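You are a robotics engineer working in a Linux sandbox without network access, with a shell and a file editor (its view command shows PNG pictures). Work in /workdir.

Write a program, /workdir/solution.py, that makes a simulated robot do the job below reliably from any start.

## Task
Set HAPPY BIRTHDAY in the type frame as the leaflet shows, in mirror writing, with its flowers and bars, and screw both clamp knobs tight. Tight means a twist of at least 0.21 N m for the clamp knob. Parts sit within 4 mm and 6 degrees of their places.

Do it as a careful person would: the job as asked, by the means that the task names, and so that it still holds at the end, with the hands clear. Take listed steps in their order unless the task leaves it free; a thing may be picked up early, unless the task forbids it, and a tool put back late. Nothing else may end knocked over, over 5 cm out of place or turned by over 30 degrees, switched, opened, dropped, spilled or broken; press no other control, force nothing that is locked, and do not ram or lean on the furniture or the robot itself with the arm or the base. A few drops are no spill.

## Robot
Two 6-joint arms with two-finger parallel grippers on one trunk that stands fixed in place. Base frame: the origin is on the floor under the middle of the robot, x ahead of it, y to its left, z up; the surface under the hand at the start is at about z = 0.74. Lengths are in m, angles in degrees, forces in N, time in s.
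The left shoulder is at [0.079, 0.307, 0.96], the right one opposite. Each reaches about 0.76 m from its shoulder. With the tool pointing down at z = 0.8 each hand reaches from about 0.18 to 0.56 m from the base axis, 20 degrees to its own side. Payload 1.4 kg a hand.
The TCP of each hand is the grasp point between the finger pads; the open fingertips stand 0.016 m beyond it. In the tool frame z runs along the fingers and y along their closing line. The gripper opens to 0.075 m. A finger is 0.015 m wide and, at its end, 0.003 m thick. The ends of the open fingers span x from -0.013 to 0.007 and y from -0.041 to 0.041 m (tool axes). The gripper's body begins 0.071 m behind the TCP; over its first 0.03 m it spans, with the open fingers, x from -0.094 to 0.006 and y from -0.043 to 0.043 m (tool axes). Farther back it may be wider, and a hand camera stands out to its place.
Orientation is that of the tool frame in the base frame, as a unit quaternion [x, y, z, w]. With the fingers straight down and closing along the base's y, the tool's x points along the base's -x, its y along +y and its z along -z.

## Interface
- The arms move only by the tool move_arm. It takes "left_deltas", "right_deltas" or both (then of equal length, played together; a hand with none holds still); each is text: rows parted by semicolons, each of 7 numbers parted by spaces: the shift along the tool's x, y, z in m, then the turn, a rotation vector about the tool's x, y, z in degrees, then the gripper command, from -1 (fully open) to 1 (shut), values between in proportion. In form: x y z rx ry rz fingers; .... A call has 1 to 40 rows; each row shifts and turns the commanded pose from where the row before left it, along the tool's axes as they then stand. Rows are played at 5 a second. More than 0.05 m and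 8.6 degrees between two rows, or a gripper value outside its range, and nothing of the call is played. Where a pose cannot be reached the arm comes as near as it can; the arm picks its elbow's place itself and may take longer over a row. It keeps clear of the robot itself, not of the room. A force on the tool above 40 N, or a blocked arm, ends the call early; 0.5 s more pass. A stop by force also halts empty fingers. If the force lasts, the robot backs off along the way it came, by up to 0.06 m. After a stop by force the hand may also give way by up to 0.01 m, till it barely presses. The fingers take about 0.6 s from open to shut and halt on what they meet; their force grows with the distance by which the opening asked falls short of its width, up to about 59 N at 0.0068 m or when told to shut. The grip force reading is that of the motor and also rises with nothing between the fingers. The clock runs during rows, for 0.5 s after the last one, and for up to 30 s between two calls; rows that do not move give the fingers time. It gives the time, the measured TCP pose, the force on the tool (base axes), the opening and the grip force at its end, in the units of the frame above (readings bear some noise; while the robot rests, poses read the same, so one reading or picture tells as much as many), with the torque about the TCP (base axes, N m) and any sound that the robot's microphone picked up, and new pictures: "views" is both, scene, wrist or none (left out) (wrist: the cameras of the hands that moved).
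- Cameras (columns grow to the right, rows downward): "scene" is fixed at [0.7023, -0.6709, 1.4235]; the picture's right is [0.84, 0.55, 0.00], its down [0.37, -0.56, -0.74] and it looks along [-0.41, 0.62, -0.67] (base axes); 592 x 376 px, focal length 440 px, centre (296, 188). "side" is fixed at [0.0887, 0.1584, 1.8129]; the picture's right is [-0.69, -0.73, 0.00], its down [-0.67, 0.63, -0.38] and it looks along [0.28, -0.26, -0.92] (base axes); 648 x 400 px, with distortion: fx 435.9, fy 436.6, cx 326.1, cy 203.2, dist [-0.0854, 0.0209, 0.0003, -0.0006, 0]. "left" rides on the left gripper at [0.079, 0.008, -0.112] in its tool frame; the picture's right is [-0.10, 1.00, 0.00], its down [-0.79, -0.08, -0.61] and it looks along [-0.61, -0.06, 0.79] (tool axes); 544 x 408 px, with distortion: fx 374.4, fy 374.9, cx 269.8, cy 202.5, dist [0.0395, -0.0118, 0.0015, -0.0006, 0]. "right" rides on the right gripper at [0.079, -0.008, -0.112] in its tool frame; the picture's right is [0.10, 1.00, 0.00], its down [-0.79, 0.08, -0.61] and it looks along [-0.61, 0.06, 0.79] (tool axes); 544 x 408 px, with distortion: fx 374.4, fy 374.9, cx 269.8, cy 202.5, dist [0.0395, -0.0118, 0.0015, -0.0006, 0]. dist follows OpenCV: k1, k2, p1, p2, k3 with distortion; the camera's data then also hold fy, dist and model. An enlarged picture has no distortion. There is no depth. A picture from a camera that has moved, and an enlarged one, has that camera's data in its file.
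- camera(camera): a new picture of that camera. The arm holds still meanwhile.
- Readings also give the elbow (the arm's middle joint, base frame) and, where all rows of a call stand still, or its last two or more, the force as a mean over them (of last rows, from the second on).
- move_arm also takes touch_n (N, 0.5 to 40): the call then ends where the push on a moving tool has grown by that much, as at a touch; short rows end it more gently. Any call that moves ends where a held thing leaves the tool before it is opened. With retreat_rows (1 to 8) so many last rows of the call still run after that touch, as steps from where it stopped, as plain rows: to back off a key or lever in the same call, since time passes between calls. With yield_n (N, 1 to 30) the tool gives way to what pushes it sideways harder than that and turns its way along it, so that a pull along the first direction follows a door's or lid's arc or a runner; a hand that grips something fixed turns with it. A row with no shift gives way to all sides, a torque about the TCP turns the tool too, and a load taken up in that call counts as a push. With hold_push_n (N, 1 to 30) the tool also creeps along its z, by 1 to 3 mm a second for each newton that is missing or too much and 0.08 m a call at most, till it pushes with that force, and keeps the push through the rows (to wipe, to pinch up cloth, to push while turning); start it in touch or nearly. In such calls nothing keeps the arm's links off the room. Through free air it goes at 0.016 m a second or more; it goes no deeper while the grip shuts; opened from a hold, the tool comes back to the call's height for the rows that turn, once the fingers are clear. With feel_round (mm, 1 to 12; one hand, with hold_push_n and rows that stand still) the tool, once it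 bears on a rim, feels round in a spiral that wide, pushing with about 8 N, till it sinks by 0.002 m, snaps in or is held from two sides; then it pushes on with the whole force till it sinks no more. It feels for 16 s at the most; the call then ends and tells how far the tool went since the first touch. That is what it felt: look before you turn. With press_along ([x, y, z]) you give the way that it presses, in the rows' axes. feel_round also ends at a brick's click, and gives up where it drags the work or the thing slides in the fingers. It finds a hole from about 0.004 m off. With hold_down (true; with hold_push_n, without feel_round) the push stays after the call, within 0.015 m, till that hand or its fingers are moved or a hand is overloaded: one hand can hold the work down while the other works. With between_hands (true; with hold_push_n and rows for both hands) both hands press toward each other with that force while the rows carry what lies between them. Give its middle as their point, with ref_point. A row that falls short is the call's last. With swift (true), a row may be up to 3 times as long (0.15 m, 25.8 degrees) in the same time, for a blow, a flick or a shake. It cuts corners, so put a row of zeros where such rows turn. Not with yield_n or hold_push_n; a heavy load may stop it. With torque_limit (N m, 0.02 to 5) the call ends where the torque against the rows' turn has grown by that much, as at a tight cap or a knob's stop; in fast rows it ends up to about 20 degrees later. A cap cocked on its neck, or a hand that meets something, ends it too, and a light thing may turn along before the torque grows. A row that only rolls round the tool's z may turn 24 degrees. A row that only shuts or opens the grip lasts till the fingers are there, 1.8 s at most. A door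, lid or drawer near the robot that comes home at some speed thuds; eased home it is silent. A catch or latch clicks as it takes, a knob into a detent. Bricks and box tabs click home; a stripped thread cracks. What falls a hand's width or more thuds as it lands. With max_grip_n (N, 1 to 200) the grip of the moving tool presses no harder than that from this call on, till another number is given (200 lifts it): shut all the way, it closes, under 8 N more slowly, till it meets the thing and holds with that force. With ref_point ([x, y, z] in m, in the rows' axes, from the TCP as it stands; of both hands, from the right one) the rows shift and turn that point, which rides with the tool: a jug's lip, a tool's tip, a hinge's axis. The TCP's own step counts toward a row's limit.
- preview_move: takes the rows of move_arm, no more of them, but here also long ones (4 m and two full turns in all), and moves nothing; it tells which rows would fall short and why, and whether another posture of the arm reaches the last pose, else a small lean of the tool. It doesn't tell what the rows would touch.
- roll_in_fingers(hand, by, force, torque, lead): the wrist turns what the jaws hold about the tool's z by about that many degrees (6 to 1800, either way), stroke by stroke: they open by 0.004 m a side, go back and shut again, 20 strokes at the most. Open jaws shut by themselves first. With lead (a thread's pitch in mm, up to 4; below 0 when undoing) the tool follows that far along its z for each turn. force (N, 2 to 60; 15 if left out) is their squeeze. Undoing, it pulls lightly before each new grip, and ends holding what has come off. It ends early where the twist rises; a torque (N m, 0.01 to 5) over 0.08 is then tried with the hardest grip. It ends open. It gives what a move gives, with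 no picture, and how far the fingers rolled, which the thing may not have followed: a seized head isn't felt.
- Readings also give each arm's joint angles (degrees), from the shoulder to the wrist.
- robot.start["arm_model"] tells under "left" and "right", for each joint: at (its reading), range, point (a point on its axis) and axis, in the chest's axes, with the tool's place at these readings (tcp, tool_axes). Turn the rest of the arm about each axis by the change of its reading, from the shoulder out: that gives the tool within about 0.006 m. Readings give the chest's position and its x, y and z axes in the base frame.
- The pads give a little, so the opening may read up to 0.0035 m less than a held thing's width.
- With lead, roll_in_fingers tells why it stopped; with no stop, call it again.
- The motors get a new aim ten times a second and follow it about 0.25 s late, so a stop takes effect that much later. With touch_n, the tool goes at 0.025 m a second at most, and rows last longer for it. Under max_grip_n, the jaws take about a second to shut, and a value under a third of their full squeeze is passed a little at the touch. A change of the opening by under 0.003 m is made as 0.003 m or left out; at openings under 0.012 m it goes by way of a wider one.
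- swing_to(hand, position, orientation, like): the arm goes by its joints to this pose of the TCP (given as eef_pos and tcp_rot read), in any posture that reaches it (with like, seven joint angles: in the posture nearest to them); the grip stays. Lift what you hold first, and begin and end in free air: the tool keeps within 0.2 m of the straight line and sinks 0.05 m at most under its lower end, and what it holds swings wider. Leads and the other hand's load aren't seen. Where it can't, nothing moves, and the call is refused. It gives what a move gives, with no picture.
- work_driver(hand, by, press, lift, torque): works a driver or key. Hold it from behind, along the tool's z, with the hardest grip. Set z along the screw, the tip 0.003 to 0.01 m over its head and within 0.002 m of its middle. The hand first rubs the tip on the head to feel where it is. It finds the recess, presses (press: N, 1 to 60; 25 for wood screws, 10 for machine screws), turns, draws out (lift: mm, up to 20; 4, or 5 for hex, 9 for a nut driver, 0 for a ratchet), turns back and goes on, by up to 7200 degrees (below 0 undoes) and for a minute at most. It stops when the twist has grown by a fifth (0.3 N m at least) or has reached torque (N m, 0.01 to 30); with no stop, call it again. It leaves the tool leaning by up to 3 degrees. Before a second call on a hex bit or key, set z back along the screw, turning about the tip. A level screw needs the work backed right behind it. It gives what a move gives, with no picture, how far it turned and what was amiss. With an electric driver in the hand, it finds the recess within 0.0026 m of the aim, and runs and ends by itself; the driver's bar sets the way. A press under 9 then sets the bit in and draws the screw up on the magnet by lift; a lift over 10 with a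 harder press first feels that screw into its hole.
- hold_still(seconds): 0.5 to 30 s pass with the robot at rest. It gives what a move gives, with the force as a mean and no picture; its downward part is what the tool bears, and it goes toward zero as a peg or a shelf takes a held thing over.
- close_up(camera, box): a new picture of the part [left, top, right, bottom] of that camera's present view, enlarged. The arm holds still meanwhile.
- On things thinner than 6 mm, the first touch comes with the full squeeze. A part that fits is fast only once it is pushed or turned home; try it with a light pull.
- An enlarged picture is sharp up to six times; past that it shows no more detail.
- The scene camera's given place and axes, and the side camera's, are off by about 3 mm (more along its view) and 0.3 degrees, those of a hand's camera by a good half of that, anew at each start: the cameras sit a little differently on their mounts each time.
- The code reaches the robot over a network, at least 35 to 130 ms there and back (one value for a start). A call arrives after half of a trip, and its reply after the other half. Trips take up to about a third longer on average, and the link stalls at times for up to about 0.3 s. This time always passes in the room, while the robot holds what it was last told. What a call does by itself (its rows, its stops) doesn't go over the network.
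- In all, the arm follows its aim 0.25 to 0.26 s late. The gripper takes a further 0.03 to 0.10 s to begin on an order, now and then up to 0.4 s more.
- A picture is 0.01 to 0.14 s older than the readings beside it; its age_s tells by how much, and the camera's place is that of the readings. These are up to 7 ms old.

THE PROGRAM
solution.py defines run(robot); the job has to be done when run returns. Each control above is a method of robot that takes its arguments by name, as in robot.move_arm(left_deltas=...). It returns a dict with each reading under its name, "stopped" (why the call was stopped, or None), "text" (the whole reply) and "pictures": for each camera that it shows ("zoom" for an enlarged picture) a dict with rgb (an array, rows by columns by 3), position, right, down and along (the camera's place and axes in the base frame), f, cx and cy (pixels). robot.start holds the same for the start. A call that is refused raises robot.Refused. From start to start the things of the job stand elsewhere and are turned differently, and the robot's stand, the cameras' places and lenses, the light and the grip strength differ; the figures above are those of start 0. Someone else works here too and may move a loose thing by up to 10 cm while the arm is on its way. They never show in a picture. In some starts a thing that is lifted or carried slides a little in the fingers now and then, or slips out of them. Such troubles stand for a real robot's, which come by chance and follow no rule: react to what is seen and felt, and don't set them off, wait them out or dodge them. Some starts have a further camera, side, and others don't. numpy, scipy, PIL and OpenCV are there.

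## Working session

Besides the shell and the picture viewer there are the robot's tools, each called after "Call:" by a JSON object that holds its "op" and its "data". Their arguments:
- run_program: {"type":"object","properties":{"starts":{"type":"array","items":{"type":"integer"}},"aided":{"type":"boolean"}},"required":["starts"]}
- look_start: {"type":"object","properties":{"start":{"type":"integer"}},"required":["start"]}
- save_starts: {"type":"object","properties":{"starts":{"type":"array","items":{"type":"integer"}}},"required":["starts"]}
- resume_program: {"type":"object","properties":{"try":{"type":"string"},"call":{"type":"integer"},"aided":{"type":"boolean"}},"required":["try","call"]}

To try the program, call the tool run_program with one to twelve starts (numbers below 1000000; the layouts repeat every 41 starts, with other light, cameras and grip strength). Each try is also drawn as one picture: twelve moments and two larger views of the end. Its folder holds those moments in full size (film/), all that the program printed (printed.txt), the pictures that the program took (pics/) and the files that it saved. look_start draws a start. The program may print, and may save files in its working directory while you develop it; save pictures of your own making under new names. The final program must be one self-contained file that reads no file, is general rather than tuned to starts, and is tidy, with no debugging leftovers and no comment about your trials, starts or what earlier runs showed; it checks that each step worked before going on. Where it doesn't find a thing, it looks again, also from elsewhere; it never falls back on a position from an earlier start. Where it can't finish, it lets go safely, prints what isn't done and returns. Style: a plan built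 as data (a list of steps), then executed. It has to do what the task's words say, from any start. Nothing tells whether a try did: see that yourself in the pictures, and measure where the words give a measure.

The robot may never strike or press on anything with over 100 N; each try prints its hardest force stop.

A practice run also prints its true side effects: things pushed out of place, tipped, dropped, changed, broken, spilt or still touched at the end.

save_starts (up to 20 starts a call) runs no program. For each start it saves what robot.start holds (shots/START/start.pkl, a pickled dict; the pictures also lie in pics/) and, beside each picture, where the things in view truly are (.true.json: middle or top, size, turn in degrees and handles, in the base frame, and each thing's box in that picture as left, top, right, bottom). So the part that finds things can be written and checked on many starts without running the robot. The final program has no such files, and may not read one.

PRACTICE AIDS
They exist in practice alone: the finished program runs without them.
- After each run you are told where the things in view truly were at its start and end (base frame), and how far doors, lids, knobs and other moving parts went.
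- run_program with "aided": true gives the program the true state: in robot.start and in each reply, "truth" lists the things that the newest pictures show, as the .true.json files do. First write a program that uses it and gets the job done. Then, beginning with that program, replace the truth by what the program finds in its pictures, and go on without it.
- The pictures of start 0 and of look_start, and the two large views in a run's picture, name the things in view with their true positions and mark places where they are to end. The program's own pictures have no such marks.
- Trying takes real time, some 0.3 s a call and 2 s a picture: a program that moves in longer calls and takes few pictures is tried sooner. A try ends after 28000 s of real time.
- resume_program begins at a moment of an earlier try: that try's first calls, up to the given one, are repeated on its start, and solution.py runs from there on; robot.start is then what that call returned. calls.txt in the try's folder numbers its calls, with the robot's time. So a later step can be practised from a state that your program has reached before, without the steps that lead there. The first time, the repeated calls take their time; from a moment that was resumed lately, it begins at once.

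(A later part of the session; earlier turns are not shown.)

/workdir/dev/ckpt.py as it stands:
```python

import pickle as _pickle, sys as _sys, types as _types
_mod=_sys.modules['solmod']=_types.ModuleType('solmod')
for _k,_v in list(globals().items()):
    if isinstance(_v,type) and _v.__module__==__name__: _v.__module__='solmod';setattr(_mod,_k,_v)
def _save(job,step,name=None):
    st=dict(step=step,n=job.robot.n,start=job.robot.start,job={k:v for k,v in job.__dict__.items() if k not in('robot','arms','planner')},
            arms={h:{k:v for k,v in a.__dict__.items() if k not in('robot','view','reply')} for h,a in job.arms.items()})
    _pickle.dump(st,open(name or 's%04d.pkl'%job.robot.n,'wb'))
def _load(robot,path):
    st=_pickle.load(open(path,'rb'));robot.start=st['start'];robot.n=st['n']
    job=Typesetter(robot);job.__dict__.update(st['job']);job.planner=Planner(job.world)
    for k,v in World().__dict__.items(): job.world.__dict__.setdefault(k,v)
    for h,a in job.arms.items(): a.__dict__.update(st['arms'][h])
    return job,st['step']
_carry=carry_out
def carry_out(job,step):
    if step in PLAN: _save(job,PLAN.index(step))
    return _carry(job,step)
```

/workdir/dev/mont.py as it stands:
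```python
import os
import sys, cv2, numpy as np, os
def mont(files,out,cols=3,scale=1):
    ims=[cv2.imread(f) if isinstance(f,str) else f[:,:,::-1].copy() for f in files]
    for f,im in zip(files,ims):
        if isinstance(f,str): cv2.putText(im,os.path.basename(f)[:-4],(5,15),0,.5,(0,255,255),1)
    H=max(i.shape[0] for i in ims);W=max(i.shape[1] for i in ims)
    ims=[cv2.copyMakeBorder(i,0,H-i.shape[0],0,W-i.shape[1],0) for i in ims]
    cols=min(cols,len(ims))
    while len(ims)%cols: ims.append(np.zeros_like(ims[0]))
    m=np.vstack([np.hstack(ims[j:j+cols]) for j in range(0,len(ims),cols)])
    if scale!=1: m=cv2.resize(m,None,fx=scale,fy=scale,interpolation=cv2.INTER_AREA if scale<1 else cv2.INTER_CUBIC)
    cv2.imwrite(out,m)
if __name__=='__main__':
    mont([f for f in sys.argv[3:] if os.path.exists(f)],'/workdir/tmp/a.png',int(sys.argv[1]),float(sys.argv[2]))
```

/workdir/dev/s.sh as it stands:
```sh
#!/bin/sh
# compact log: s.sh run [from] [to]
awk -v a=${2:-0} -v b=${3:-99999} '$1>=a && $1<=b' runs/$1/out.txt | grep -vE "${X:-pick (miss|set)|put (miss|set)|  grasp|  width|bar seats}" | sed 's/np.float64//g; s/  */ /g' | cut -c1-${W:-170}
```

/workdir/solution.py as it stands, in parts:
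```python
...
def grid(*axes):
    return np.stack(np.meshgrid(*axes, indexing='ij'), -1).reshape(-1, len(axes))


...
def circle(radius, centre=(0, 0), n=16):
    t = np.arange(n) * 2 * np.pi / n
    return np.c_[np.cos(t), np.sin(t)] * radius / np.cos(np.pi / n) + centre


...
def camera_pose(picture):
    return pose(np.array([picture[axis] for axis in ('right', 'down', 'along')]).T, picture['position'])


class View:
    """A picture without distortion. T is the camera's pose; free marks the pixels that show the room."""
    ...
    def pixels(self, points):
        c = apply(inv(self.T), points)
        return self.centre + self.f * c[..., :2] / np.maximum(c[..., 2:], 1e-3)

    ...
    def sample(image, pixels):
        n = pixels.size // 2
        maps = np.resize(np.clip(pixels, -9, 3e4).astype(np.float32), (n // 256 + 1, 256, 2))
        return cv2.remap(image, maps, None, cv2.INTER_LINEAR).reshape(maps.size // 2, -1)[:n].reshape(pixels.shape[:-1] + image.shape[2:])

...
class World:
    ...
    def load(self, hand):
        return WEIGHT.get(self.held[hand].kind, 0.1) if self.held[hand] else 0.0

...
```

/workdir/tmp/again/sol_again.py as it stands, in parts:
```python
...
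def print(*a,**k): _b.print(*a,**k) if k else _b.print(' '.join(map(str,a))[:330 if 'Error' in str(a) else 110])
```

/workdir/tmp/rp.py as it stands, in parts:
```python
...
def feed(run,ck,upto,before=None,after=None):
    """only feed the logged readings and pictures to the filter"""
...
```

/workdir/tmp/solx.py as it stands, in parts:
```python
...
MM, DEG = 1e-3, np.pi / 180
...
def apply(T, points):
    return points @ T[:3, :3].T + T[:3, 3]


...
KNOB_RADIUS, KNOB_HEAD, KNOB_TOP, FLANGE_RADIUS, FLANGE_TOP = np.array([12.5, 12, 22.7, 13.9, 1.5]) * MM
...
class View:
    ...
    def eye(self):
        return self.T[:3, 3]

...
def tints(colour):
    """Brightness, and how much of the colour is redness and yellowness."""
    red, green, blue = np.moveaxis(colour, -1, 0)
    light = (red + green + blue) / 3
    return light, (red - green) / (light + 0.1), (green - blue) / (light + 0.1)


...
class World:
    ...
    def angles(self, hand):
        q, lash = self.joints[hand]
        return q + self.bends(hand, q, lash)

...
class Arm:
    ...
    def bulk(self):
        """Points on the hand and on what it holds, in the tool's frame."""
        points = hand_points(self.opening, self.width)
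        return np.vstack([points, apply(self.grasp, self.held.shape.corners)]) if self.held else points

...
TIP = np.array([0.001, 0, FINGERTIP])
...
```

View /workdir/tmp/a.png

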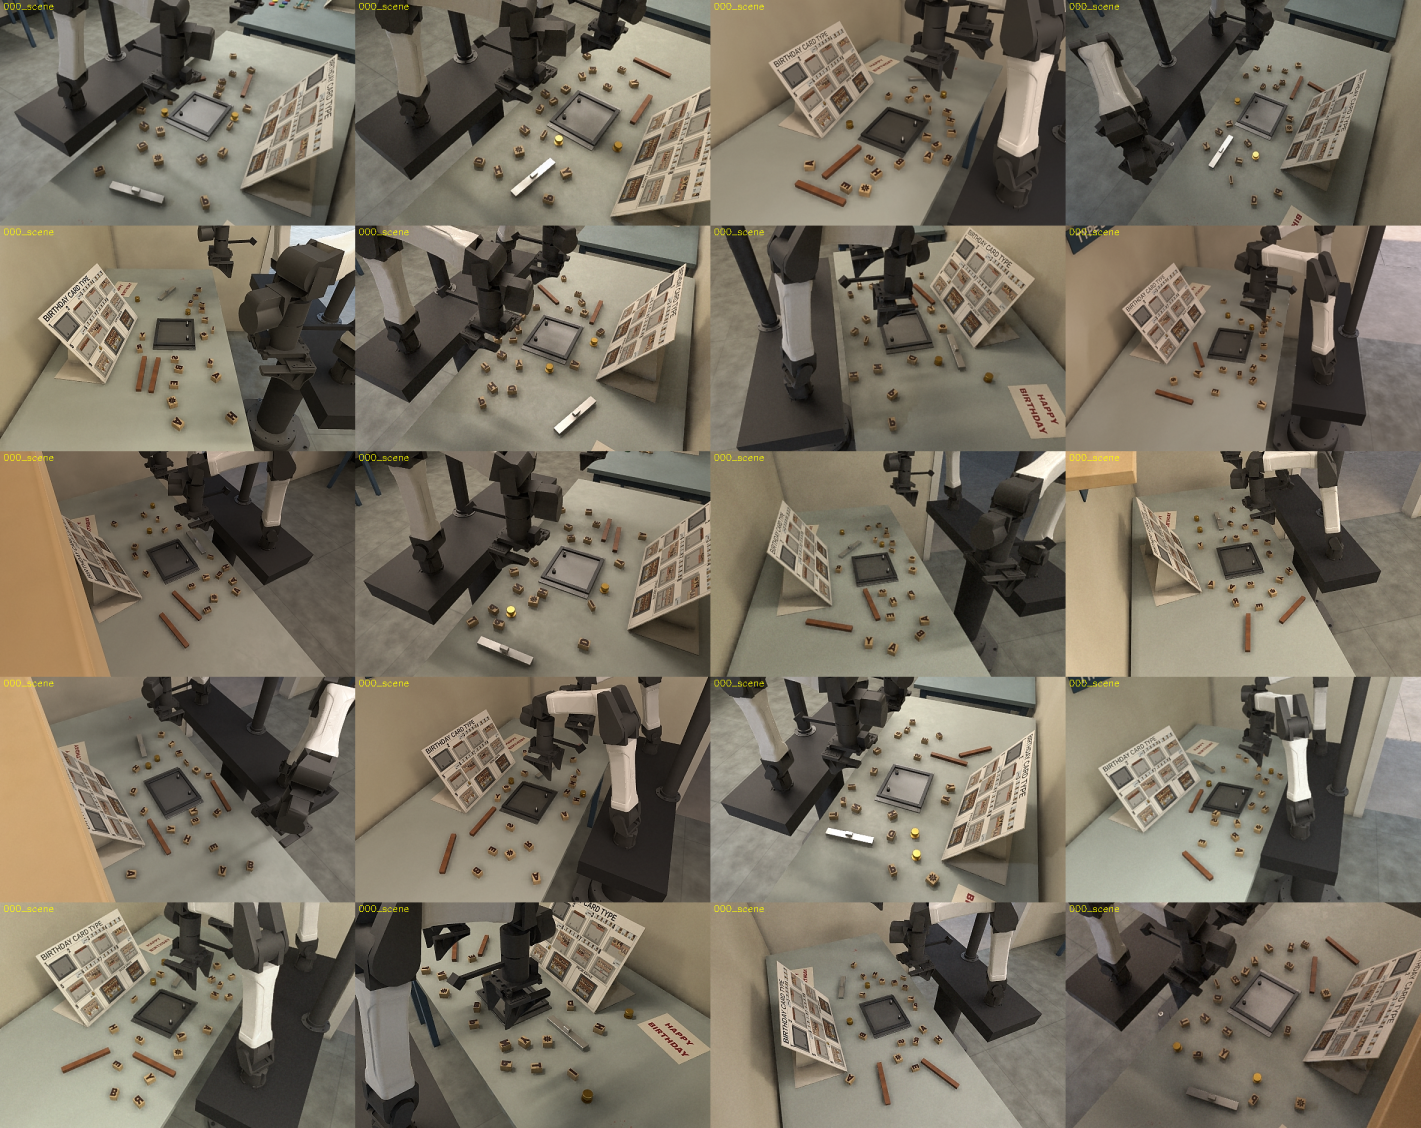

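```bash
cd /workdir; cat tmp/st.py tmp/rp.py dev/rec.py; cat > tmp/c1.py <<'E'
import sys,pickle,numpy as np,cv2
sys.path.insert(0,'/workdir')
import solution as S
tiles=[]
for s in (17,6,2,4,7,13,15,16,11,12,14,3):
    st=pickle.load(open(f'/workdir/shots/{s}/start.pkl','rb'))
    p=st['pictures']['scene']; v=S.View(p,'scene'); v.T=S.camera_pose(p)
    pts=S.grid(np.arange(0.55,1.05,0.0015),np.arange(-0.65,-0.1,0.0015),[0.74])
    n=len(np.arange(0.55,1.05,0.0015))
    im=v.sample(v.rgb,v.pixels(pts)).reshape(n,-1,3)[::-1,::-1].copy()
    for x in np.arange(0.6,1.05,0.1):
        for y in np.arange(-0.6,-0.1,0.1):
            cv2.circle(im,(int((-0.1-y)/0.0015),int((1.05-x)/0.0015)),2,(0,0,255),-1)
    cv2.putText(im,str(s),(5,20),0,0.7,(255,255,0),2)
    tiles.append(im)
cv2.imwrite('/workdir/tmp/a.png',np.vstack([np.hstack(tiles[k:k+4]) for k in (0,4,8)])[...,::-1])
E
python3 tmp/c1.py
```

```text
import sys,os,time,pickle,shutil
sys.path.insert(0,'/workdir/tmp')
src=''.join(open(f).read() for f in sorted(__import__('glob').glob('/workdir/src/*.py'))+['/workdir/dev/rec.py','/workdir/dev/ckpt.py'])
open('/workdir/tmp/solx.py','w').write(src)
from solx import *
import solx
class R:
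    class Refused(Exception): pass
def state(p):
    job,k=solx._load(R(),p);return job
import sys,os,pickle,glob
sys.path.insert(0,'/workdir/tmp');sys.path.insert(0,'/workdir/dev')
from st import *
import solx,again
def rp(run,ck,upto,patch=None,pics=False):
    """replay from checkpoint ck to call upto with the present sources"""
    d='/workdir/runs/'+run;fake=again.Fake(d,upto)
    def skip(r):
        for name in r.get('pictures',{}): fake.files.remove(next(f for f in fake.files if f.endswith('_'+name+'.png')))
    for _ in range(ck):
        n,k,r=pickle.load(fake.f);skip(r)
    fake.k=ck
    os.makedirs('/workdir/tmp/again',exist_ok=True);os.chdir('/workdir/tmp/again')
    rec=solx._Rec(fake);job,k=solx._load(rec,d+'/s%04d.pkl'%ck)
    if not pics: solx.Typesetter.look=solx._look
    if patch: patch(job)
    try:
        for step in PLAN[k:]:
            if solx._carry(job,step): break
    except again.End as e: print('replay:',e)
    os.chdir('/workdir');return job
def feed(run,ck,upto,before=None,after=None):
    """only feed the logged readings and pictures to the filter"""
    d='/workdir/runs/'+run;fake=again.Fake(d,upto)
    for _ in range(ck):
        n,k,r=pickle.load(fake.f)
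        for name in r.get('pictures',{}): fake.files.remove(next(f for f in fake.files if f.endswith('_'+name+'.png')))
    os.makedirs('/workdir/tmp/again',exist_ok=True);os.chdir('/workdir/tmp/again')
    job,k=solx._load(R(),d+'/s%04d.pkl'%ck)
    solx.Arm.picture=lambda s:View(s.robot.camera(s.hand)["pictures"][s.hand],s.hand)
    if before: before(job)
    for n in range(ck+1,upto+1):
        name,kw,r=pickle.load(fake.f);r=fake.fat(r) if 'refused' not in r else r;job.robot.n=n
        if name=='camera' and kw['camera'] in SIDE:
            job.robot.camera=lambda camera:r;print('call',n);seen=job.look(job.arms[kw['camera']])
            if after: after(job,n,job.arms[kw['camera']],seen)
        elif name!='camera' and 'refused' not in r:
            job.arms[next((k[:-7] for k in kw if k.endswith('_deltas')),kw.get('hand'))].read(r)
    os.chdir('/workdir');return job

import pickle as _pickle, time as _time, traceback as _tb, os as _os
np.set_printoptions(precision=3,suppress=True,linewidth=200)
def _thin(r):
    return {**r,'pictures':{k:{**p,'rgb':None} for k,p in r.get('pictures',{}).items()}}
class _Rec:
    def __init__(s,robot):
        s._r=robot;s.start=robot.start;s.Refused=robot.Refused;s.n=0;s.clock=0
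        s._f=None if type(robot).__name__=='Fake' else open('log.pkl','wb')
        if s._f: _pickle.dump(_thin(robot.start),s._f)
    def __getattr__(s,name):
        fn=getattr(s._r,name)
        def call(**kw):
            try: r=fn(**kw)
            except s.Refused as e:
                if s._f: _pickle.dump((name,kw,{'refused':str(e)}),s._f)
                s.n+=1;_log(s,'REFUSED',name,str(e)[:200]);raise
            if s._f: _pickle.dump((name,kw,_thin(r)),s._f);s._f.flush()
            s.n+=1;s.clock=r.get('clock',s.clock)
            if r.get('stopped'): _log(s,'STOPPED',name,r['stopped'])
            return r
        return call
_out=None
EASEL_CORNERS=np.array([[x, y, z] for y in (-LEAFLET[0] / 2, LEAFLET[0] / 2) for x, z in ((-0.003, 0), (0.15, 0), (0.15, 0.265))])
_at=Solids.at
def _at2(s,T):
    if s is EASEL: World.easel_T=T
    return _at(s,T)
Solids.at=_at2
def _log(robot,*a):
    global _out
    if _out is None: _out=open('out.txt','w')
    print('%4d %5.0f'%(getattr(robot,'n',0),getattr(robot,'clock',0)),*a,file=_out,flush=True)
Typesetter.log=lambda self,*a:_log(self.robot,*a)
def _overlay(view,items,k=2):
    im=cv2.resize(view.rgb,None,fx=k,fy=k,interpolation=cv2.INTER_CUBIC)
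    edge=cv2.morphologyEx(cv2.resize(view.free,None,fx=k,fy=k),cv2.MORPH_GRADIENT,np.ones((2,2)))>0
    im[edge]=(90,90,255)
    free,view.free=view.free,np.ones_like(view.free)
    for shape,T,col in items:
        e=seen_edges(view,shape,T,Solids([]))
        if len(e[0]):
            for p in view.pixels(apply(T,e[0])): cv2.circle(im,tuple(int(x) for x in ((p+.5)*k-.5)*16),16,col,-1,cv2.LINE_AA,4)
    view.free=free
    return im
_look=Typesetter.look
def _look2(self,arm,*a,**k):
    seen=_look(self,arm,*a,**k);view=arm.view
    items=[(t.shape,t.T,(0,255,0) if t in seen else (255,0,0)) for t in self.world.things if view.detail(t.middle)>.4 and abs(view.pixels(t.middle[None])[0]-view.centre).max()<(700 if t.shape.radius>.05 else 330)]
    if arm.held: items.append((arm.held.shape,arm.tool@arm.grasp,(0,255,255)))
    im=_overlay(view,items)
    if self.world.easel.bodies and hasattr(self.world,'easel_T'):
        for p in view.pixels(apply(self.world.easel_T,outline_points(EASEL_CORNERS,.01))): cv2.circle(im,tuple(int(x) for x in np.clip(p*2,-9,9999)),2,(255,0,255),-1)
    cv2.imwrite('o%04d.jpg'%self.robot.n,im[...,::-1],[cv2.IMWRITE_JPEG_QUALITY,85])
    return seen
Typesetter.look=_look2
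```

View /workdir/tmp/a.png

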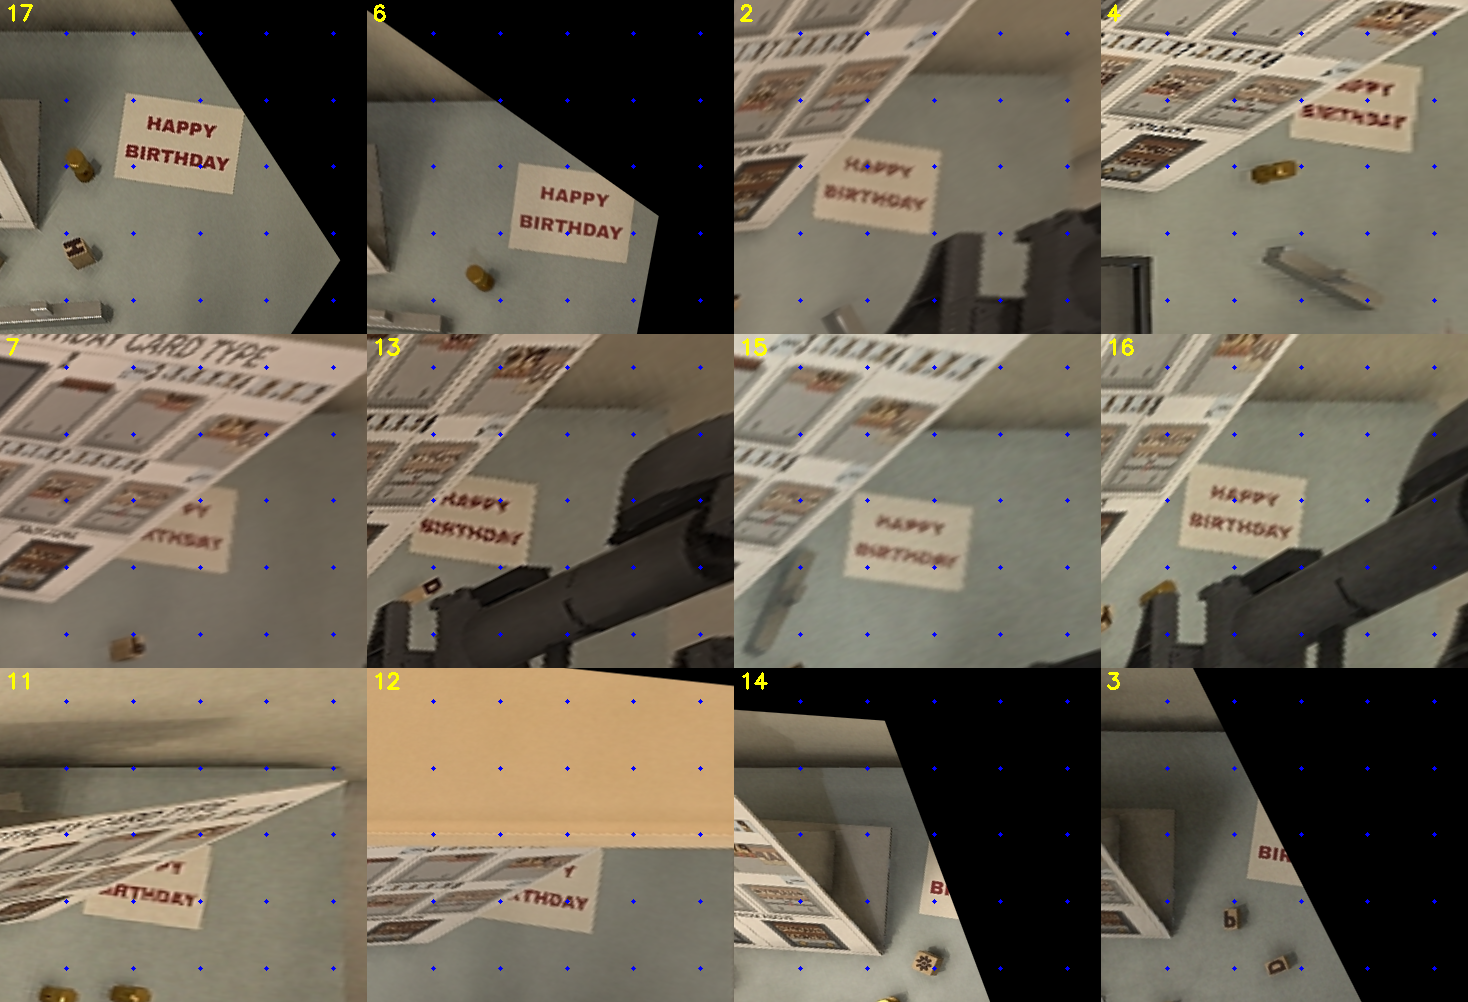

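```bash
cd /workdir; cat tmp/lg.py; python3 tmp/lg.py runs/031_start17 71 115 | cut -c1-230; X='put set|grasp|put down|put miss' W=200 sh dev/s.sh 031_start17 690 830
```

```text
import pickle,sys
d=sys.argv[1];a,b=int(sys.argv[2]),int(sys.argv[3])
f=open(d+'/log.pkl','rb');pickle.load(f);n=0
while n<b:
    try: name,kw,r=pickle.load(f)
    except EOFError: break
    n+=1
    if n>=a:
        h=next((k[:-7] for k in kw if k.endswith('_deltas')),kw.get('hand',kw.get('camera')))
        rows=kw.get(str(h)+'_deltas','')
        print(n,name,h,rows.count(';')+1,rows[-10:],{k:v for k,v in kw.items() if not k.endswith('deltas') and k not in('position','orientation','like')},*[r.get(k) for k in ('clock',h+'_grip_width',h+'_grip_force',h+'_contact_force',h+'_ft_torque','stopped')])
71 camera right 1  {'camera': 'right'} None None None None None None
72 move_arm right 13  1.0000000 {} 185.3 0.0 38.9 [-8.1, -1.3, 2.5] [0.01, 0.09, -0.08] None
73 camera right 1  {'camera': 'right'} None None None None None None
74 move_arm right 7  1.0000000 {} 187.5 0.0 38.7 [-9.2, 0.0, 3.9] [-0.03, 0.11, -0.03] None
75 move_arm right 3  1.0000000 {} 188.7 0.0 38.4 [3.6, 0.3, -1.5] [-0.02, -0.11, -0.01] None
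76 move_arm right 3  1.0000000 {} 189.9 0.0 38.4 [-4.1, -0.3, 0.8] [-0.02, -0.06, -0.05] None
77 move_arm right 3  1.0000000 {} 191.2 0.0 38.8 [5.1, 0.7, -1.4] [0.01, -0.01, 0.01] None
78 move_arm right 4  1.0000000 {} 192.6 0.0 38.4 [6.3, -0.3, -1.1] [-0.03, -0.04, 0.02] None
79 move_arm right 3  1.0000000 {} 193.8 0.0 38.5 [3.7, 2.1, -1.2] [0.03, -0.02, -0.02] None
80 move_arm right 3  1.0000000 {} 195.0 0.0 38.7 [3.9, 0.7, -1.0] [-0.01, -0.04, -0.03] None
81 move_arm right 3  1.0000000 {} 196.2 0.0 39.0 [7.5, 0.5, -1.8] [0.01, 0.07, -0.02] None
82 move_arm right 13  1.0000000 {} 199.4 0.0 38.5 [7.5, 0.6, -2.8] [-0.01, 0.08, 0.0] None
83 move_arm right 3  1.0000000 {} 200.6 0.0 39.1 [-8.0, -0.1, 3.1] [0.0, -0.07, 0.08] None
84 move_arm right 6  1.0000000 {} 202.4 0.0 39.2 [6.7, -0.3, -3.2] [-0.02, -0.05, -0.01] None
85 camera right 1  {'camera': 'right'} None None None None None None
86 camera scene 1  {'camera': 'scene'} None None None None None None
87 move_arm right 15  1.0000000 {} 206.7 0.0 38.7 [3.5, 1.2, -1.0] [0.05, 0.03, 0.0] None
88 camera right 1  {'camera': 'right'} None None None None None None
89 move_arm right 2  1.0000000 {} 207.8 0.0 38.8 [1.2, -0.3, -1.1] [0.02, -0.03, 0.02] None
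90 camera right 1  {'camera': 'right'} None None None None None None
91 move_arm right 13  1.0000000 {} 216.3 0.0 38.2 [-9.9, -0.3, 1.6] [0.01, 0.09, -0.06] None
92 camera right 1  {'camera': 'right'} None None None None None None
93 move_arm right 8  1.0000000 {} 218.7 0.0 38.3 [-9.3, -0.4, 2.4] [-0.03, -0.07, 0.07] None
94 move_arm right 4  1.0000000 {} 220.1 0.0 38.1 [1.8, 0.0, 0.4] [0.03, 0.13, -0.07] None
95 move_arm right 4  1.0000000 {} 221.5 0.0 38.5 [4.0, 0.6, -1.6] [0.03, 0.0, -0.03] None
96 move_arm right 3  1.0000000 {} 222.7 0.0 38.8 [1.7, 0.7, -0.3] [-0.01, 0.03, -0.02] None
97 move_arm right 3  1.0000000 {} 223.9 0.0 39.2 [5.6, 1.3, -2.0] [0.0, 0.07, 0.0] None
98 move_arm right 14  1.0000000 {} 227.3 0.0 38.4 [6.8, 1.4, -3.0] [-0.01, 0.11, -0.06] None
99 move_arm right 3  1.0000000 {} 228.6 0.0 38.9 [-7.9, -0.2, 3.3] [-0.01, -0.05, 0.04] None
100 move_arm right 7  1.0000000 {} 230.6 0.0 38.3 [6.2, 0.1, -2.4] [-0.01, -0.08, 0.0] None
101 camera right 1  {'camera': 'right'} None None None None None None
102 move_arm right 29  1.0000000 {} 244.2 0.0 38.2 [-3.7, 0.3, 1.8] [-0.01, 0.1, 0.05] None
103 camera right 1  {'camera': 'right'} None None None None None None
104 move_arm right 8  1.0000000 {} 246.6 0.0 38.6 [-7.2, -0.2, 2.1] [0.0, 0.07, -0.02] None
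105 move_arm right 13  1.0000000 {} 249.8 0.0 38.4 [6.4, 0.4, -2.5] [-0.03, 0.07, -0.03] None
106 move_arm right 3  1.0000000 {} 251.0 0.0 38.8 [-7.6, 0.8, 2.5] [-0.02, -0.05, -0.01] None
107 move_arm right 6  1.0000000 {} 252.8 0.0 38.5 [5.9, 0.3, -2.8] [-0.03, -0.06, 0.02] None
108 camera right 1  {'camera': 'right'} None None None None None None
109 move_arm right 6 -0.2106667 {} 254.9 0.0455 0.1 [5.6, 0.4, -2.7] [0.03, -0.06, -0.01] None
110 move_arm right 19 -0.2106667 {} 259.4 0.0455 0.2 [-8.8, 0.7, 1.0] [0.01, -0.09, -0.04] None
111 camera right 1  {'camera': 'right'} None None None None None None
112 move_arm right 8 -0.2106667 {} 261.8 0.0455 0.0 [-8.9, 0.4, 2.0] [-0.07, 0.08, -0.05] None
113 camera right 1  {'camera': 'right'} None None None None None None
114 move_arm right 1  1.0000000 {'max_grip_n': 200} 263.1 0.0 38.8 [-3.8, 0.0, 1.2] [-0.01, 0.03, 0.05] None
115 move_arm right 1 -0.2106667 {} 264.7 0.0455 0.1 [3.4, 0.6, 0.2] [-0.01, 0.05, 0.01] None
 690 1250 stroke False 21.5 [148. -1.333] [0.12, 0.3] 0.0248
 693 1256 knob seen True [-55.1 -50.1 21.1]
 697 1260 knob grip 0.7001402899328095 0.0248
 704 1270 stroke True 21.1 [148. 120.] [0.32, 0.34, 0.27, 0.24, 0.33, 0.48, 0.52] 0.0244
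 706 1273 == start knob 2 on its stud
 707 1273 scan {'knob': 1} 14
 711 1279 scan {'knob': 1} 14
 713 1282 bring in knob [ 0.757 -0.316] ((7.2), 'right', array([ 0.778, -0.023, -0.628]), 2.6) None
 717 1296 pick miss False [-0.3 0.2 -0.6 -0. 0. 0.1]
 717 1296 pick set [-0.3 0.2 -0.6 -0. 0. 0.1]
 718 1298 width 0.0 0.0274 37.9
 719 1298 TROUBLE start knob 2 on its stud the fingers did not close on the knob
 723 1303 scan {'knob': 1} 14
 725 1308 scan {'knob': 1} 16
 727 1311 bring in knob [ 0.787 -0.315] None ((-1.7), 'right', array([ 0.801, -0.34 , 0.752]), array([-0.021, 0.036, 0. ]), array([ 0.874, -0.173, -0.454]), array([ 0.195, 0.981, -0. ]))
 733 1334 stroke from [-0.5 -0.4 -0.9 0.1 -0.2 0. ]
 734 1337 stroked [ 1.5 -5.3 1.4 -0.5 -0.3 -0.8]
 738 1341 scan {'knob': 1} 9
 740 1344 bring in knob [ 0.776 -0.283] None ((-5.1), 'right', array([ 0.794, -0.262, 0.752]), array([-0.027, -0.032, 0. ]), array([ 0.874, 0.175, -0.454]), array([ 0.075, -0.97 , -0.231]))
 747 1370 stroke from [-0.4 -0.1 -2.7 -0.2 0.1 -0.1]
 748 1374 stroked [-1.4 1. -2.7 -0.2 0.4 0.1]
 752 1377 scan {'knob': 1} 14
 754 1381 bring in knob [ 0.786 -0.298] None ((-1.7), 'right', array([ 0.8 , -0.274, 0.752]), array([-0.021, -0.036, 0. ]), array([ 0.877, 0.157, -0.454]), array([ 0.177, -0.984, -0. ]))
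 761 1402 stroke from [ 0.9 0. 0.5 0.1 -1.5 -0. ]
 762 1406 stroked [ 0.7 5.1 0.6 0.1 -0.4 0.8]
 766 1409 scan {'knob': 1} 13
 768 1414 bring in knob [ 0.769 -0.332] None ((-9.8), 'right', array([ 0.803, -0.332, 0.752]), array([-0.042, 0. , 0. ]), array([ 0.823, -0.342, -0.454]), array([ 0.384, 0.923, -0. ]))
 778 1444 stroke from [ 0.9 -0.5 3.6 -0. 0.1 -0. ]
 779 1447 stroked [ 3.7 0.1 9.4 0. -1.6 0.1]
 782 1451 bring in knob [ 0.779 -0.326] None ((-4.8), 'right', array([ 0.797, -0.348, 0.752]), array([-0.027, 0.032, 0. ]), array([ 0.871, -0.186, -0.454]), array([ 0.087, 0.969, -0.231]))
 789 1472 stroke from [ 0.5 -0.1 -1.6 0.1 -0.1 -0. ]
 790 1475 stroked [ 0.3 -3.6 2.3 -0.2 -0.3 -0.6]
 794 1478 scan {'knob': 1} 8
 796 1482 bring in knob [ 0.756 -0.294] ((6.9), 'right', array([ 0.777, -0.034, -0.629]), 2.6) None
 802 1496 pick miss True [-8.6 1.2 -5.7 -0.1 0.8 1.6]
 809 1505 TROUBLE start knob 2 on its stud the hand does not get to the knob
 812 1509 bring in knob [ 0.771 -0.298] None ((-10.2), 'right', array([ 0.803, -0.303, 0.752]), array([-0.041, 0.007, 0. ]), array([ 0.877, 0.158, -0.454]), array([ 0.177, -0.984, -0. ]))
 819 1535 stroke from [-0. -0.1 1.4 -0.2 0.3 -0.1]
 820 1538 stroked [ 3.4 -0.9 8.4 -0.2 -1.2 -0.3]
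 824 1541 scan {'knob': 1} 16
 826 1545 scan {'knob': 1} 16
 828 1548 scan {'knob': 1} 16
 830 1551 bring in knob [ 0.741 -0.294] ((4.2), 'right', array([ 0.766, 0.001, -0.642]), 1.6) None
```

```bash
cd /workdir/runs/031_start17; ls o01[01]*.jpg o07[0-9]*.jpg o08[01]*.jpg | tr '\n' ' '; cd /workdir; python3 dev/mont.py 3 0.45 $(for n in 0108 0111 0113 0713 0715 0717 0725 0727 0796 0800 0802 0812; do ls runs/031_start17/o$n.jpg; done)
```

```text
o0101.jpg o0103.jpg o0108.jpg o0111.jpg o0113.jpg o0711.jpg o0713.jpg o0715.jpg o0717.jpg o0725.jpg o0727.jpg o0729.jpg o0737.jpg o0740.jpg o0742.jpg o0751.jpg o0754.jpg o0756.jpg o0765.jpg o0768.jpg o0770.jpg o0782.jpg o0784.jpg o0793.jpg o0796.jpg o0798.jpg o0802.jpg o0814.jpg ls: cannot access 'runs/031_start17/o0800.jpg': No such file or directory
ls: cannot access 'runs/031_start17/o0812.jpg': No such file or directory
```

View /workdir/tmp/a.png

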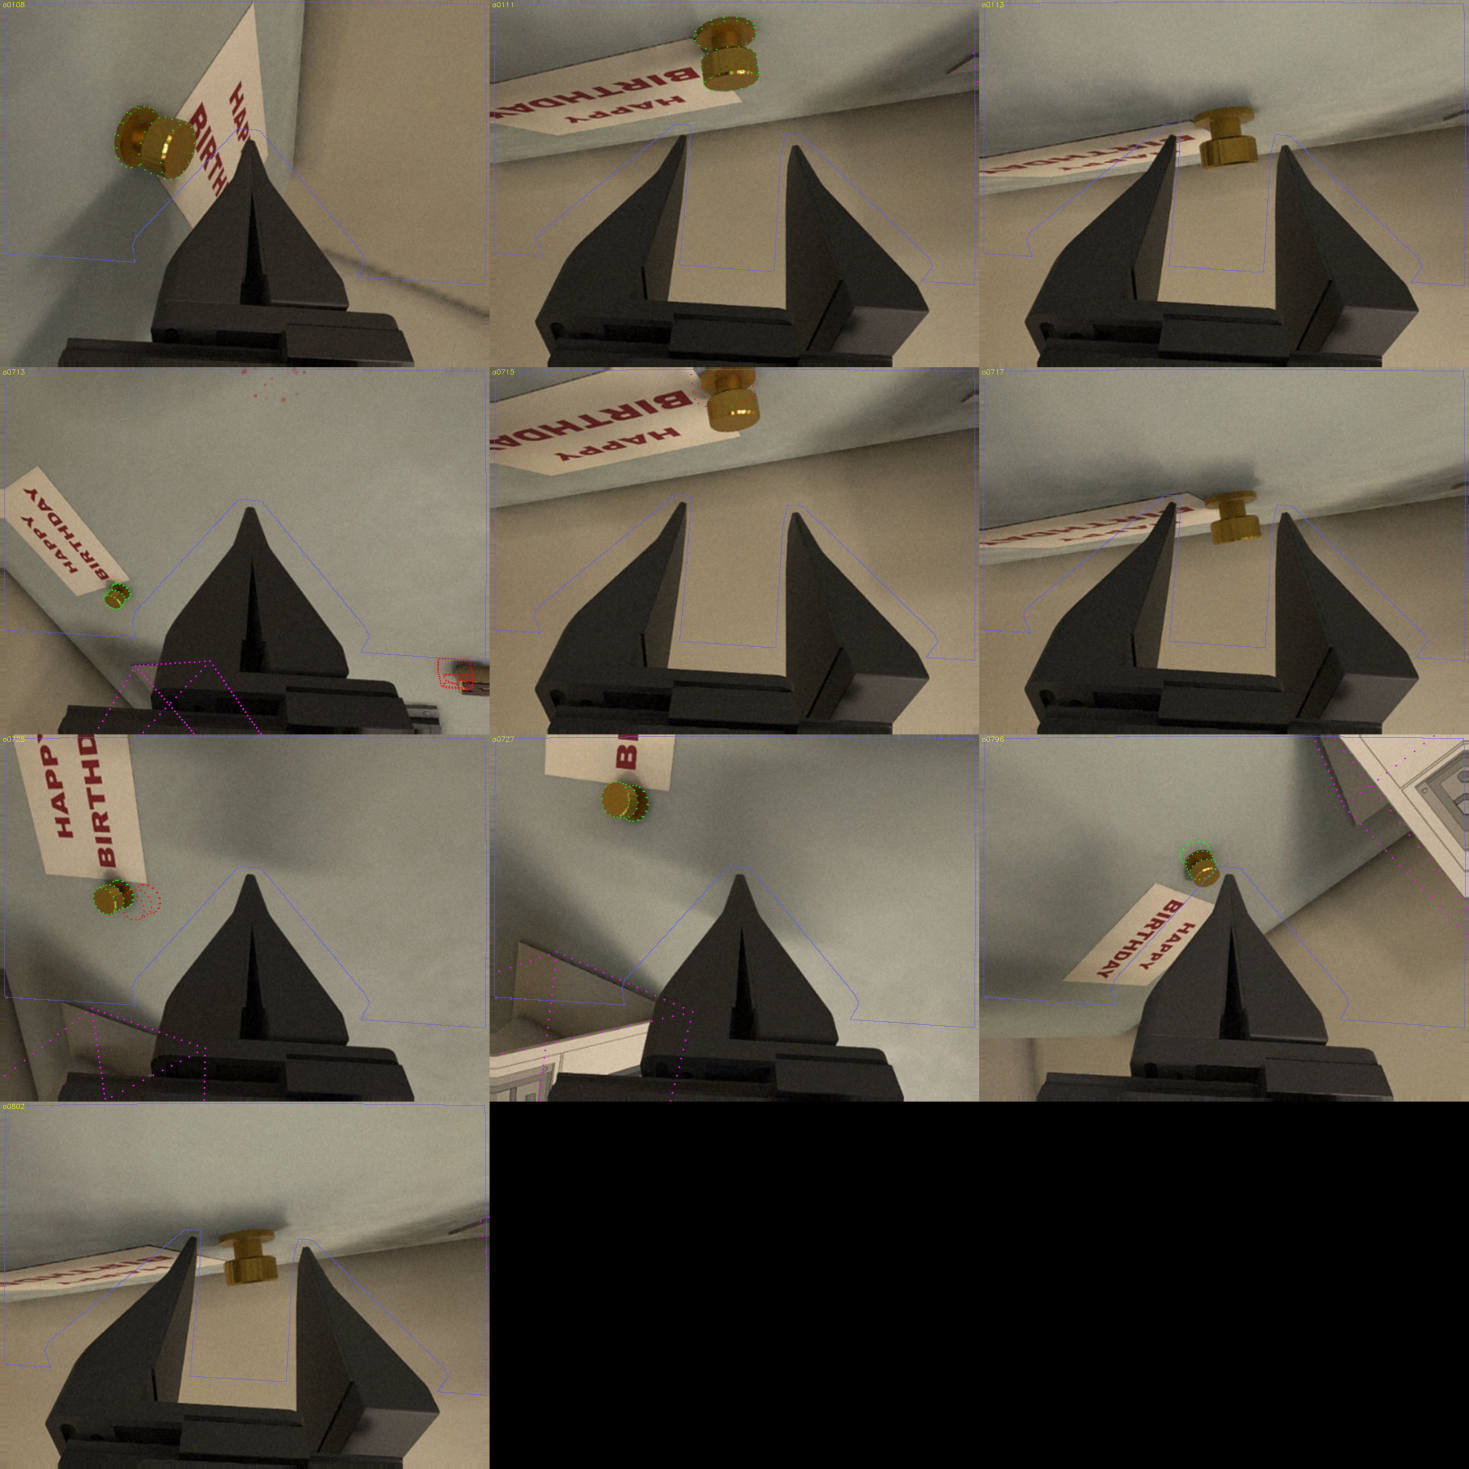

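```bash
cd /workdir; ls runs/031_start17/s*.pkl | tr '\n' ' '; cat > tmp/c2.py <<'E'
from rp import *
import sys
def after(job,n,arm,seen):
    v=arm.view;w=job.world
    print('  tool tip',apply(arm.tool,TIP).round(4),'eye',v.eye.round(4),'q',(w.angles(arm.hand)/DEG).round(1),'low',apply(arm.tool,arm.bulk())[:,2].min().round(4))
    for t in w.things:
        if t.kind=='knob' and not t.placed:
            print('  knob',t.T[:3,3].round(4),t in seen,'px',v.pixels(apply(t.T,np.array([[0,0,0],[0,0,KNOB_TOP]]))).round(0).tolist())
    _,red,yellow=tints(v.colour)
    m=(yellow>0.3).astype(np.uint8)
    k,lab,st,c=cv2.connectedComponentsWithStats(m)
    for i in range(1,k):
        if st[i,4]>200: print('   blob',st[i])
feed('031_start17',int(sys.argv[1]),int(sys.argv[2]),None,after)
E
cd tmp; python3 c2.py 706 727 2>&1 | grep -v '^ *[0-9]* *[0-9]* '
```

```text
runs/031_start17/s0000.pkl runs/031_start17/s0022.pkl runs/031_start17/s0050.pkl runs/031_start17/s0118.pkl runs/031_start17/s0147.pkl runs/031_start17/s0172.pkl runs/031_start17/s0194.pkl runs/031_start17/s0215.pkl runs/031_start17/s0237.pkl runs/031_start17/s0277.pkl runs/031_start17/s0298.pkl runs/031_start17/s0323.pkl runs/031_start17/s0347.pkl runs/031_start17/s0359.pkl runs/031_start17/s0382.pkl runs/031_start17/s0405.pkl runs/031_start17/s0429.pkl runs/031_start17/s0451.pkl runs/031_start17/s0475.pkl runs/031_start17/s0517.pkl runs/031_start17/s0539.pkl runs/031_start17/s0564.pkl runs/031_start17/s0588.pkl runs/031_start17/s0608.pkl runs/031_start17/s0706.pkl runs/031_start17/s0875.pkl runs/031_start17/s0968.pkl runs/031_start17/s0972.pkl call 711
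call 713
call 715
call 717
call 725
call 727
```

```bash
cd /workdir/tmp; python3 c2.py 706 727 2>&1 | cut -c1-220
```

```text
call 711
  tool tip [ 0.511 -0.349  0.853] eye [ 0.491 -0.372  0.999] q [  8.3  32.6  99.1  34.8 113.7 -93. ] low 0.8462
  knob [ 0.756 -0.316  0.74 ] False px [[-5.0, 94.0], [-33.0, 92.0]]
call 713
  tool tip [ 0.453 -0.452  0.903] eye [ 0.394 -0.509  1.027] q [-13.6  24.   92.   51.   93.9 -73.8] low 0.8974
  knob [ 0.757 -0.316  0.74 ] True px [[134.0, 248.0], [124.0, 261.0]]
   blob [117 241  27  26 471]
call 715
  tool tip [ 0.764 -0.318  0.812] eye [ 0.617 -0.301  0.825] q [-2.6 76.6 33.2 17.8 89.9 15. ] low 0.8031
  knob [ 0.757 -0.316  0.74 ] False px [[253.0, -30.0], [261.0, 30.0]]
   blob [ 235    0   65   71 3663]
call 717
  tool tip [ 0.756 -0.316  0.753] eye [ 0.609 -0.3    0.772] q [-2.6 81.  36.1 12.6 89.3 15. ] low 0.7443
  knob [ 0.757 -0.316  0.74 ] False px [[271.0, 131.0], [278.0, 188.0]]
   blob [ 252  138   60   59 2299]
call 725
  tool tip [ 0.619 -0.387  0.852] eye [ 0.572 -0.431  0.986] q [  0.2  51.8  64.2  42.9 104.5 -87.5] low 0.8428
  knob [ 0.757 -0.316  0.74 ] False px [[164.0, 182.0], [146.0, 191.0]]
   blob [ 104  162   44   38 1159]
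call 727
  tool tip [ 0.651 -0.296  0.845] eye [ 0.609 -0.32   0.986] q [ 12.1  64.3  46.3  49.9 116.3 -87.1] low 0.8354
  knob [ 0.757 -0.316  0.74 ] False px [[194.0, 85.0], [176.0, 81.0]]
   blob [ 125   53   51   42 1678]
```

```bash
cd /workdir; cat tmp/p1.py; python3 tmp/p1.py runs/031_start17 706 714 | cut -c1-200; grep -iE "moved|someone|slip" runs/031_start17/printed.txt | head; python3 tmp/lg.py runs/031_start17 713 718
```

```text
import sys,pickle
sys.path.insert(0,'/workdir/tmp')
from st import *
d=sys.argv[1];calls=[int(a) for a in sys.argv[3:]]
job=state(d+'/s%04d.pkl'%int(sys.argv[2]));w=job.world
f=open(d+'/log.pkl','rb');prev=pickle.load(f);n=0
while n<max(calls):
    name,kw,r=pickle.load(f);n+=1
    if n in calls:
        h=next(k[:-7] for k in kw if k.endswith('_deltas'))
        rows=np.array([[float(v) for v in row.split()] for row in kw[h+'_deltas'].split(';')])
        T=pose(Rotation.from_quat(r[h+'_tcp_rot']).as_matrix(),r[h+'_eef_pos'])
        out=[]
        for row in rows[::-1]:
            q=ik(h,T);Tt=w.mount(h)@fk(h,q+w.errors[h][ZERO])
            bar=apply(Tt,grid([-.081,.081],[-.009,.009],[.023]))
            out.append((Tt[:3,3].round(3),(q/DEG).round(0),Tt[:3,2].round(2),'hand %.0f'%((apply(Tt,hand_points(0))[:,2].min()-TABLE)/MM),'bar %.0f'%((bar[:,2].min()-TABLE)/MM)))
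            T=T@inv(pose(rot(row[3:6]*DEG),row[:3]))
        print('call',n,h)
        for o in out[::-2]: print(*o)
call 714 right
[ 0.464 -0.456  0.934] [-14.  23.  89.  48.  95. -74.] [ 0.27 -0.15 -0.95] hand 178 bar 169
[ 0.498 -0.448  0.923] [-12.  29.  84.  45.  94. -65.] [ 0.33 -0.15 -0.93] hand 167 bar 152
[ 0.549 -0.437  0.909] [-11.  37.  75.  40.  94. -52.] [ 0.42 -0.14 -0.9 ] hand 152 bar 126
[ 0.599 -0.42   0.893] [ -9.  45.  67.  35.  93. -38.] [ 0.51 -0.13 -0.85] hand 136 bar 99
[ 0.645 -0.398  0.876] [ -7.  53.  58.  30.  92. -25.] [ 0.6  -0.11 -0.79] hand 119 bar 72
[ 0.688 -0.373  0.858] [ -6.  61.  49.  25.  91. -11.] [ 0.68 -0.09 -0.73] hand 102 bar 46
[ 0.726 -0.345  0.839] [-4. 69. 41. 20. 90.  2.] [ 0.75 -0.06 -0.66] hand 84 bar 23
[ 0.752 -0.319  0.833] [-3. 75. 34. 16. 90. 13.] [ 0.8  -0.03 -0.59] hand 74 bar 14
[ 0.755 -0.316  0.829] [-2. 76. 33. 15. 90. 15.] [ 0.81 -0.03 -0.58] hand 69 bar 11
713 camera right 1  {'camera': 'right'} None None None None None None
714 move_arm right 18 -0.2106667 {} 1293.4 0.0455 0.0 [-8.6, 0.0, 1.3] [0.0, 0.1, 0.0] None
715 camera right 1  {'camera': 'right'} None None None None None None
716 move_arm right 10 -0.2106667 {} 1296.3 0.0455 0.1 [-7.8, -0.4, 1.9] [-0.05, 0.05, -0.05] None
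717 camera right 1  {'camera': 'right'} None None None None None None
718 move_arm right 1  1.0000000 {'max_grip_n': 200} 1297.5 0.0 37.9 [-4.1, -0.2, 1.6] [0.01, 0.05, -0.05] None
```

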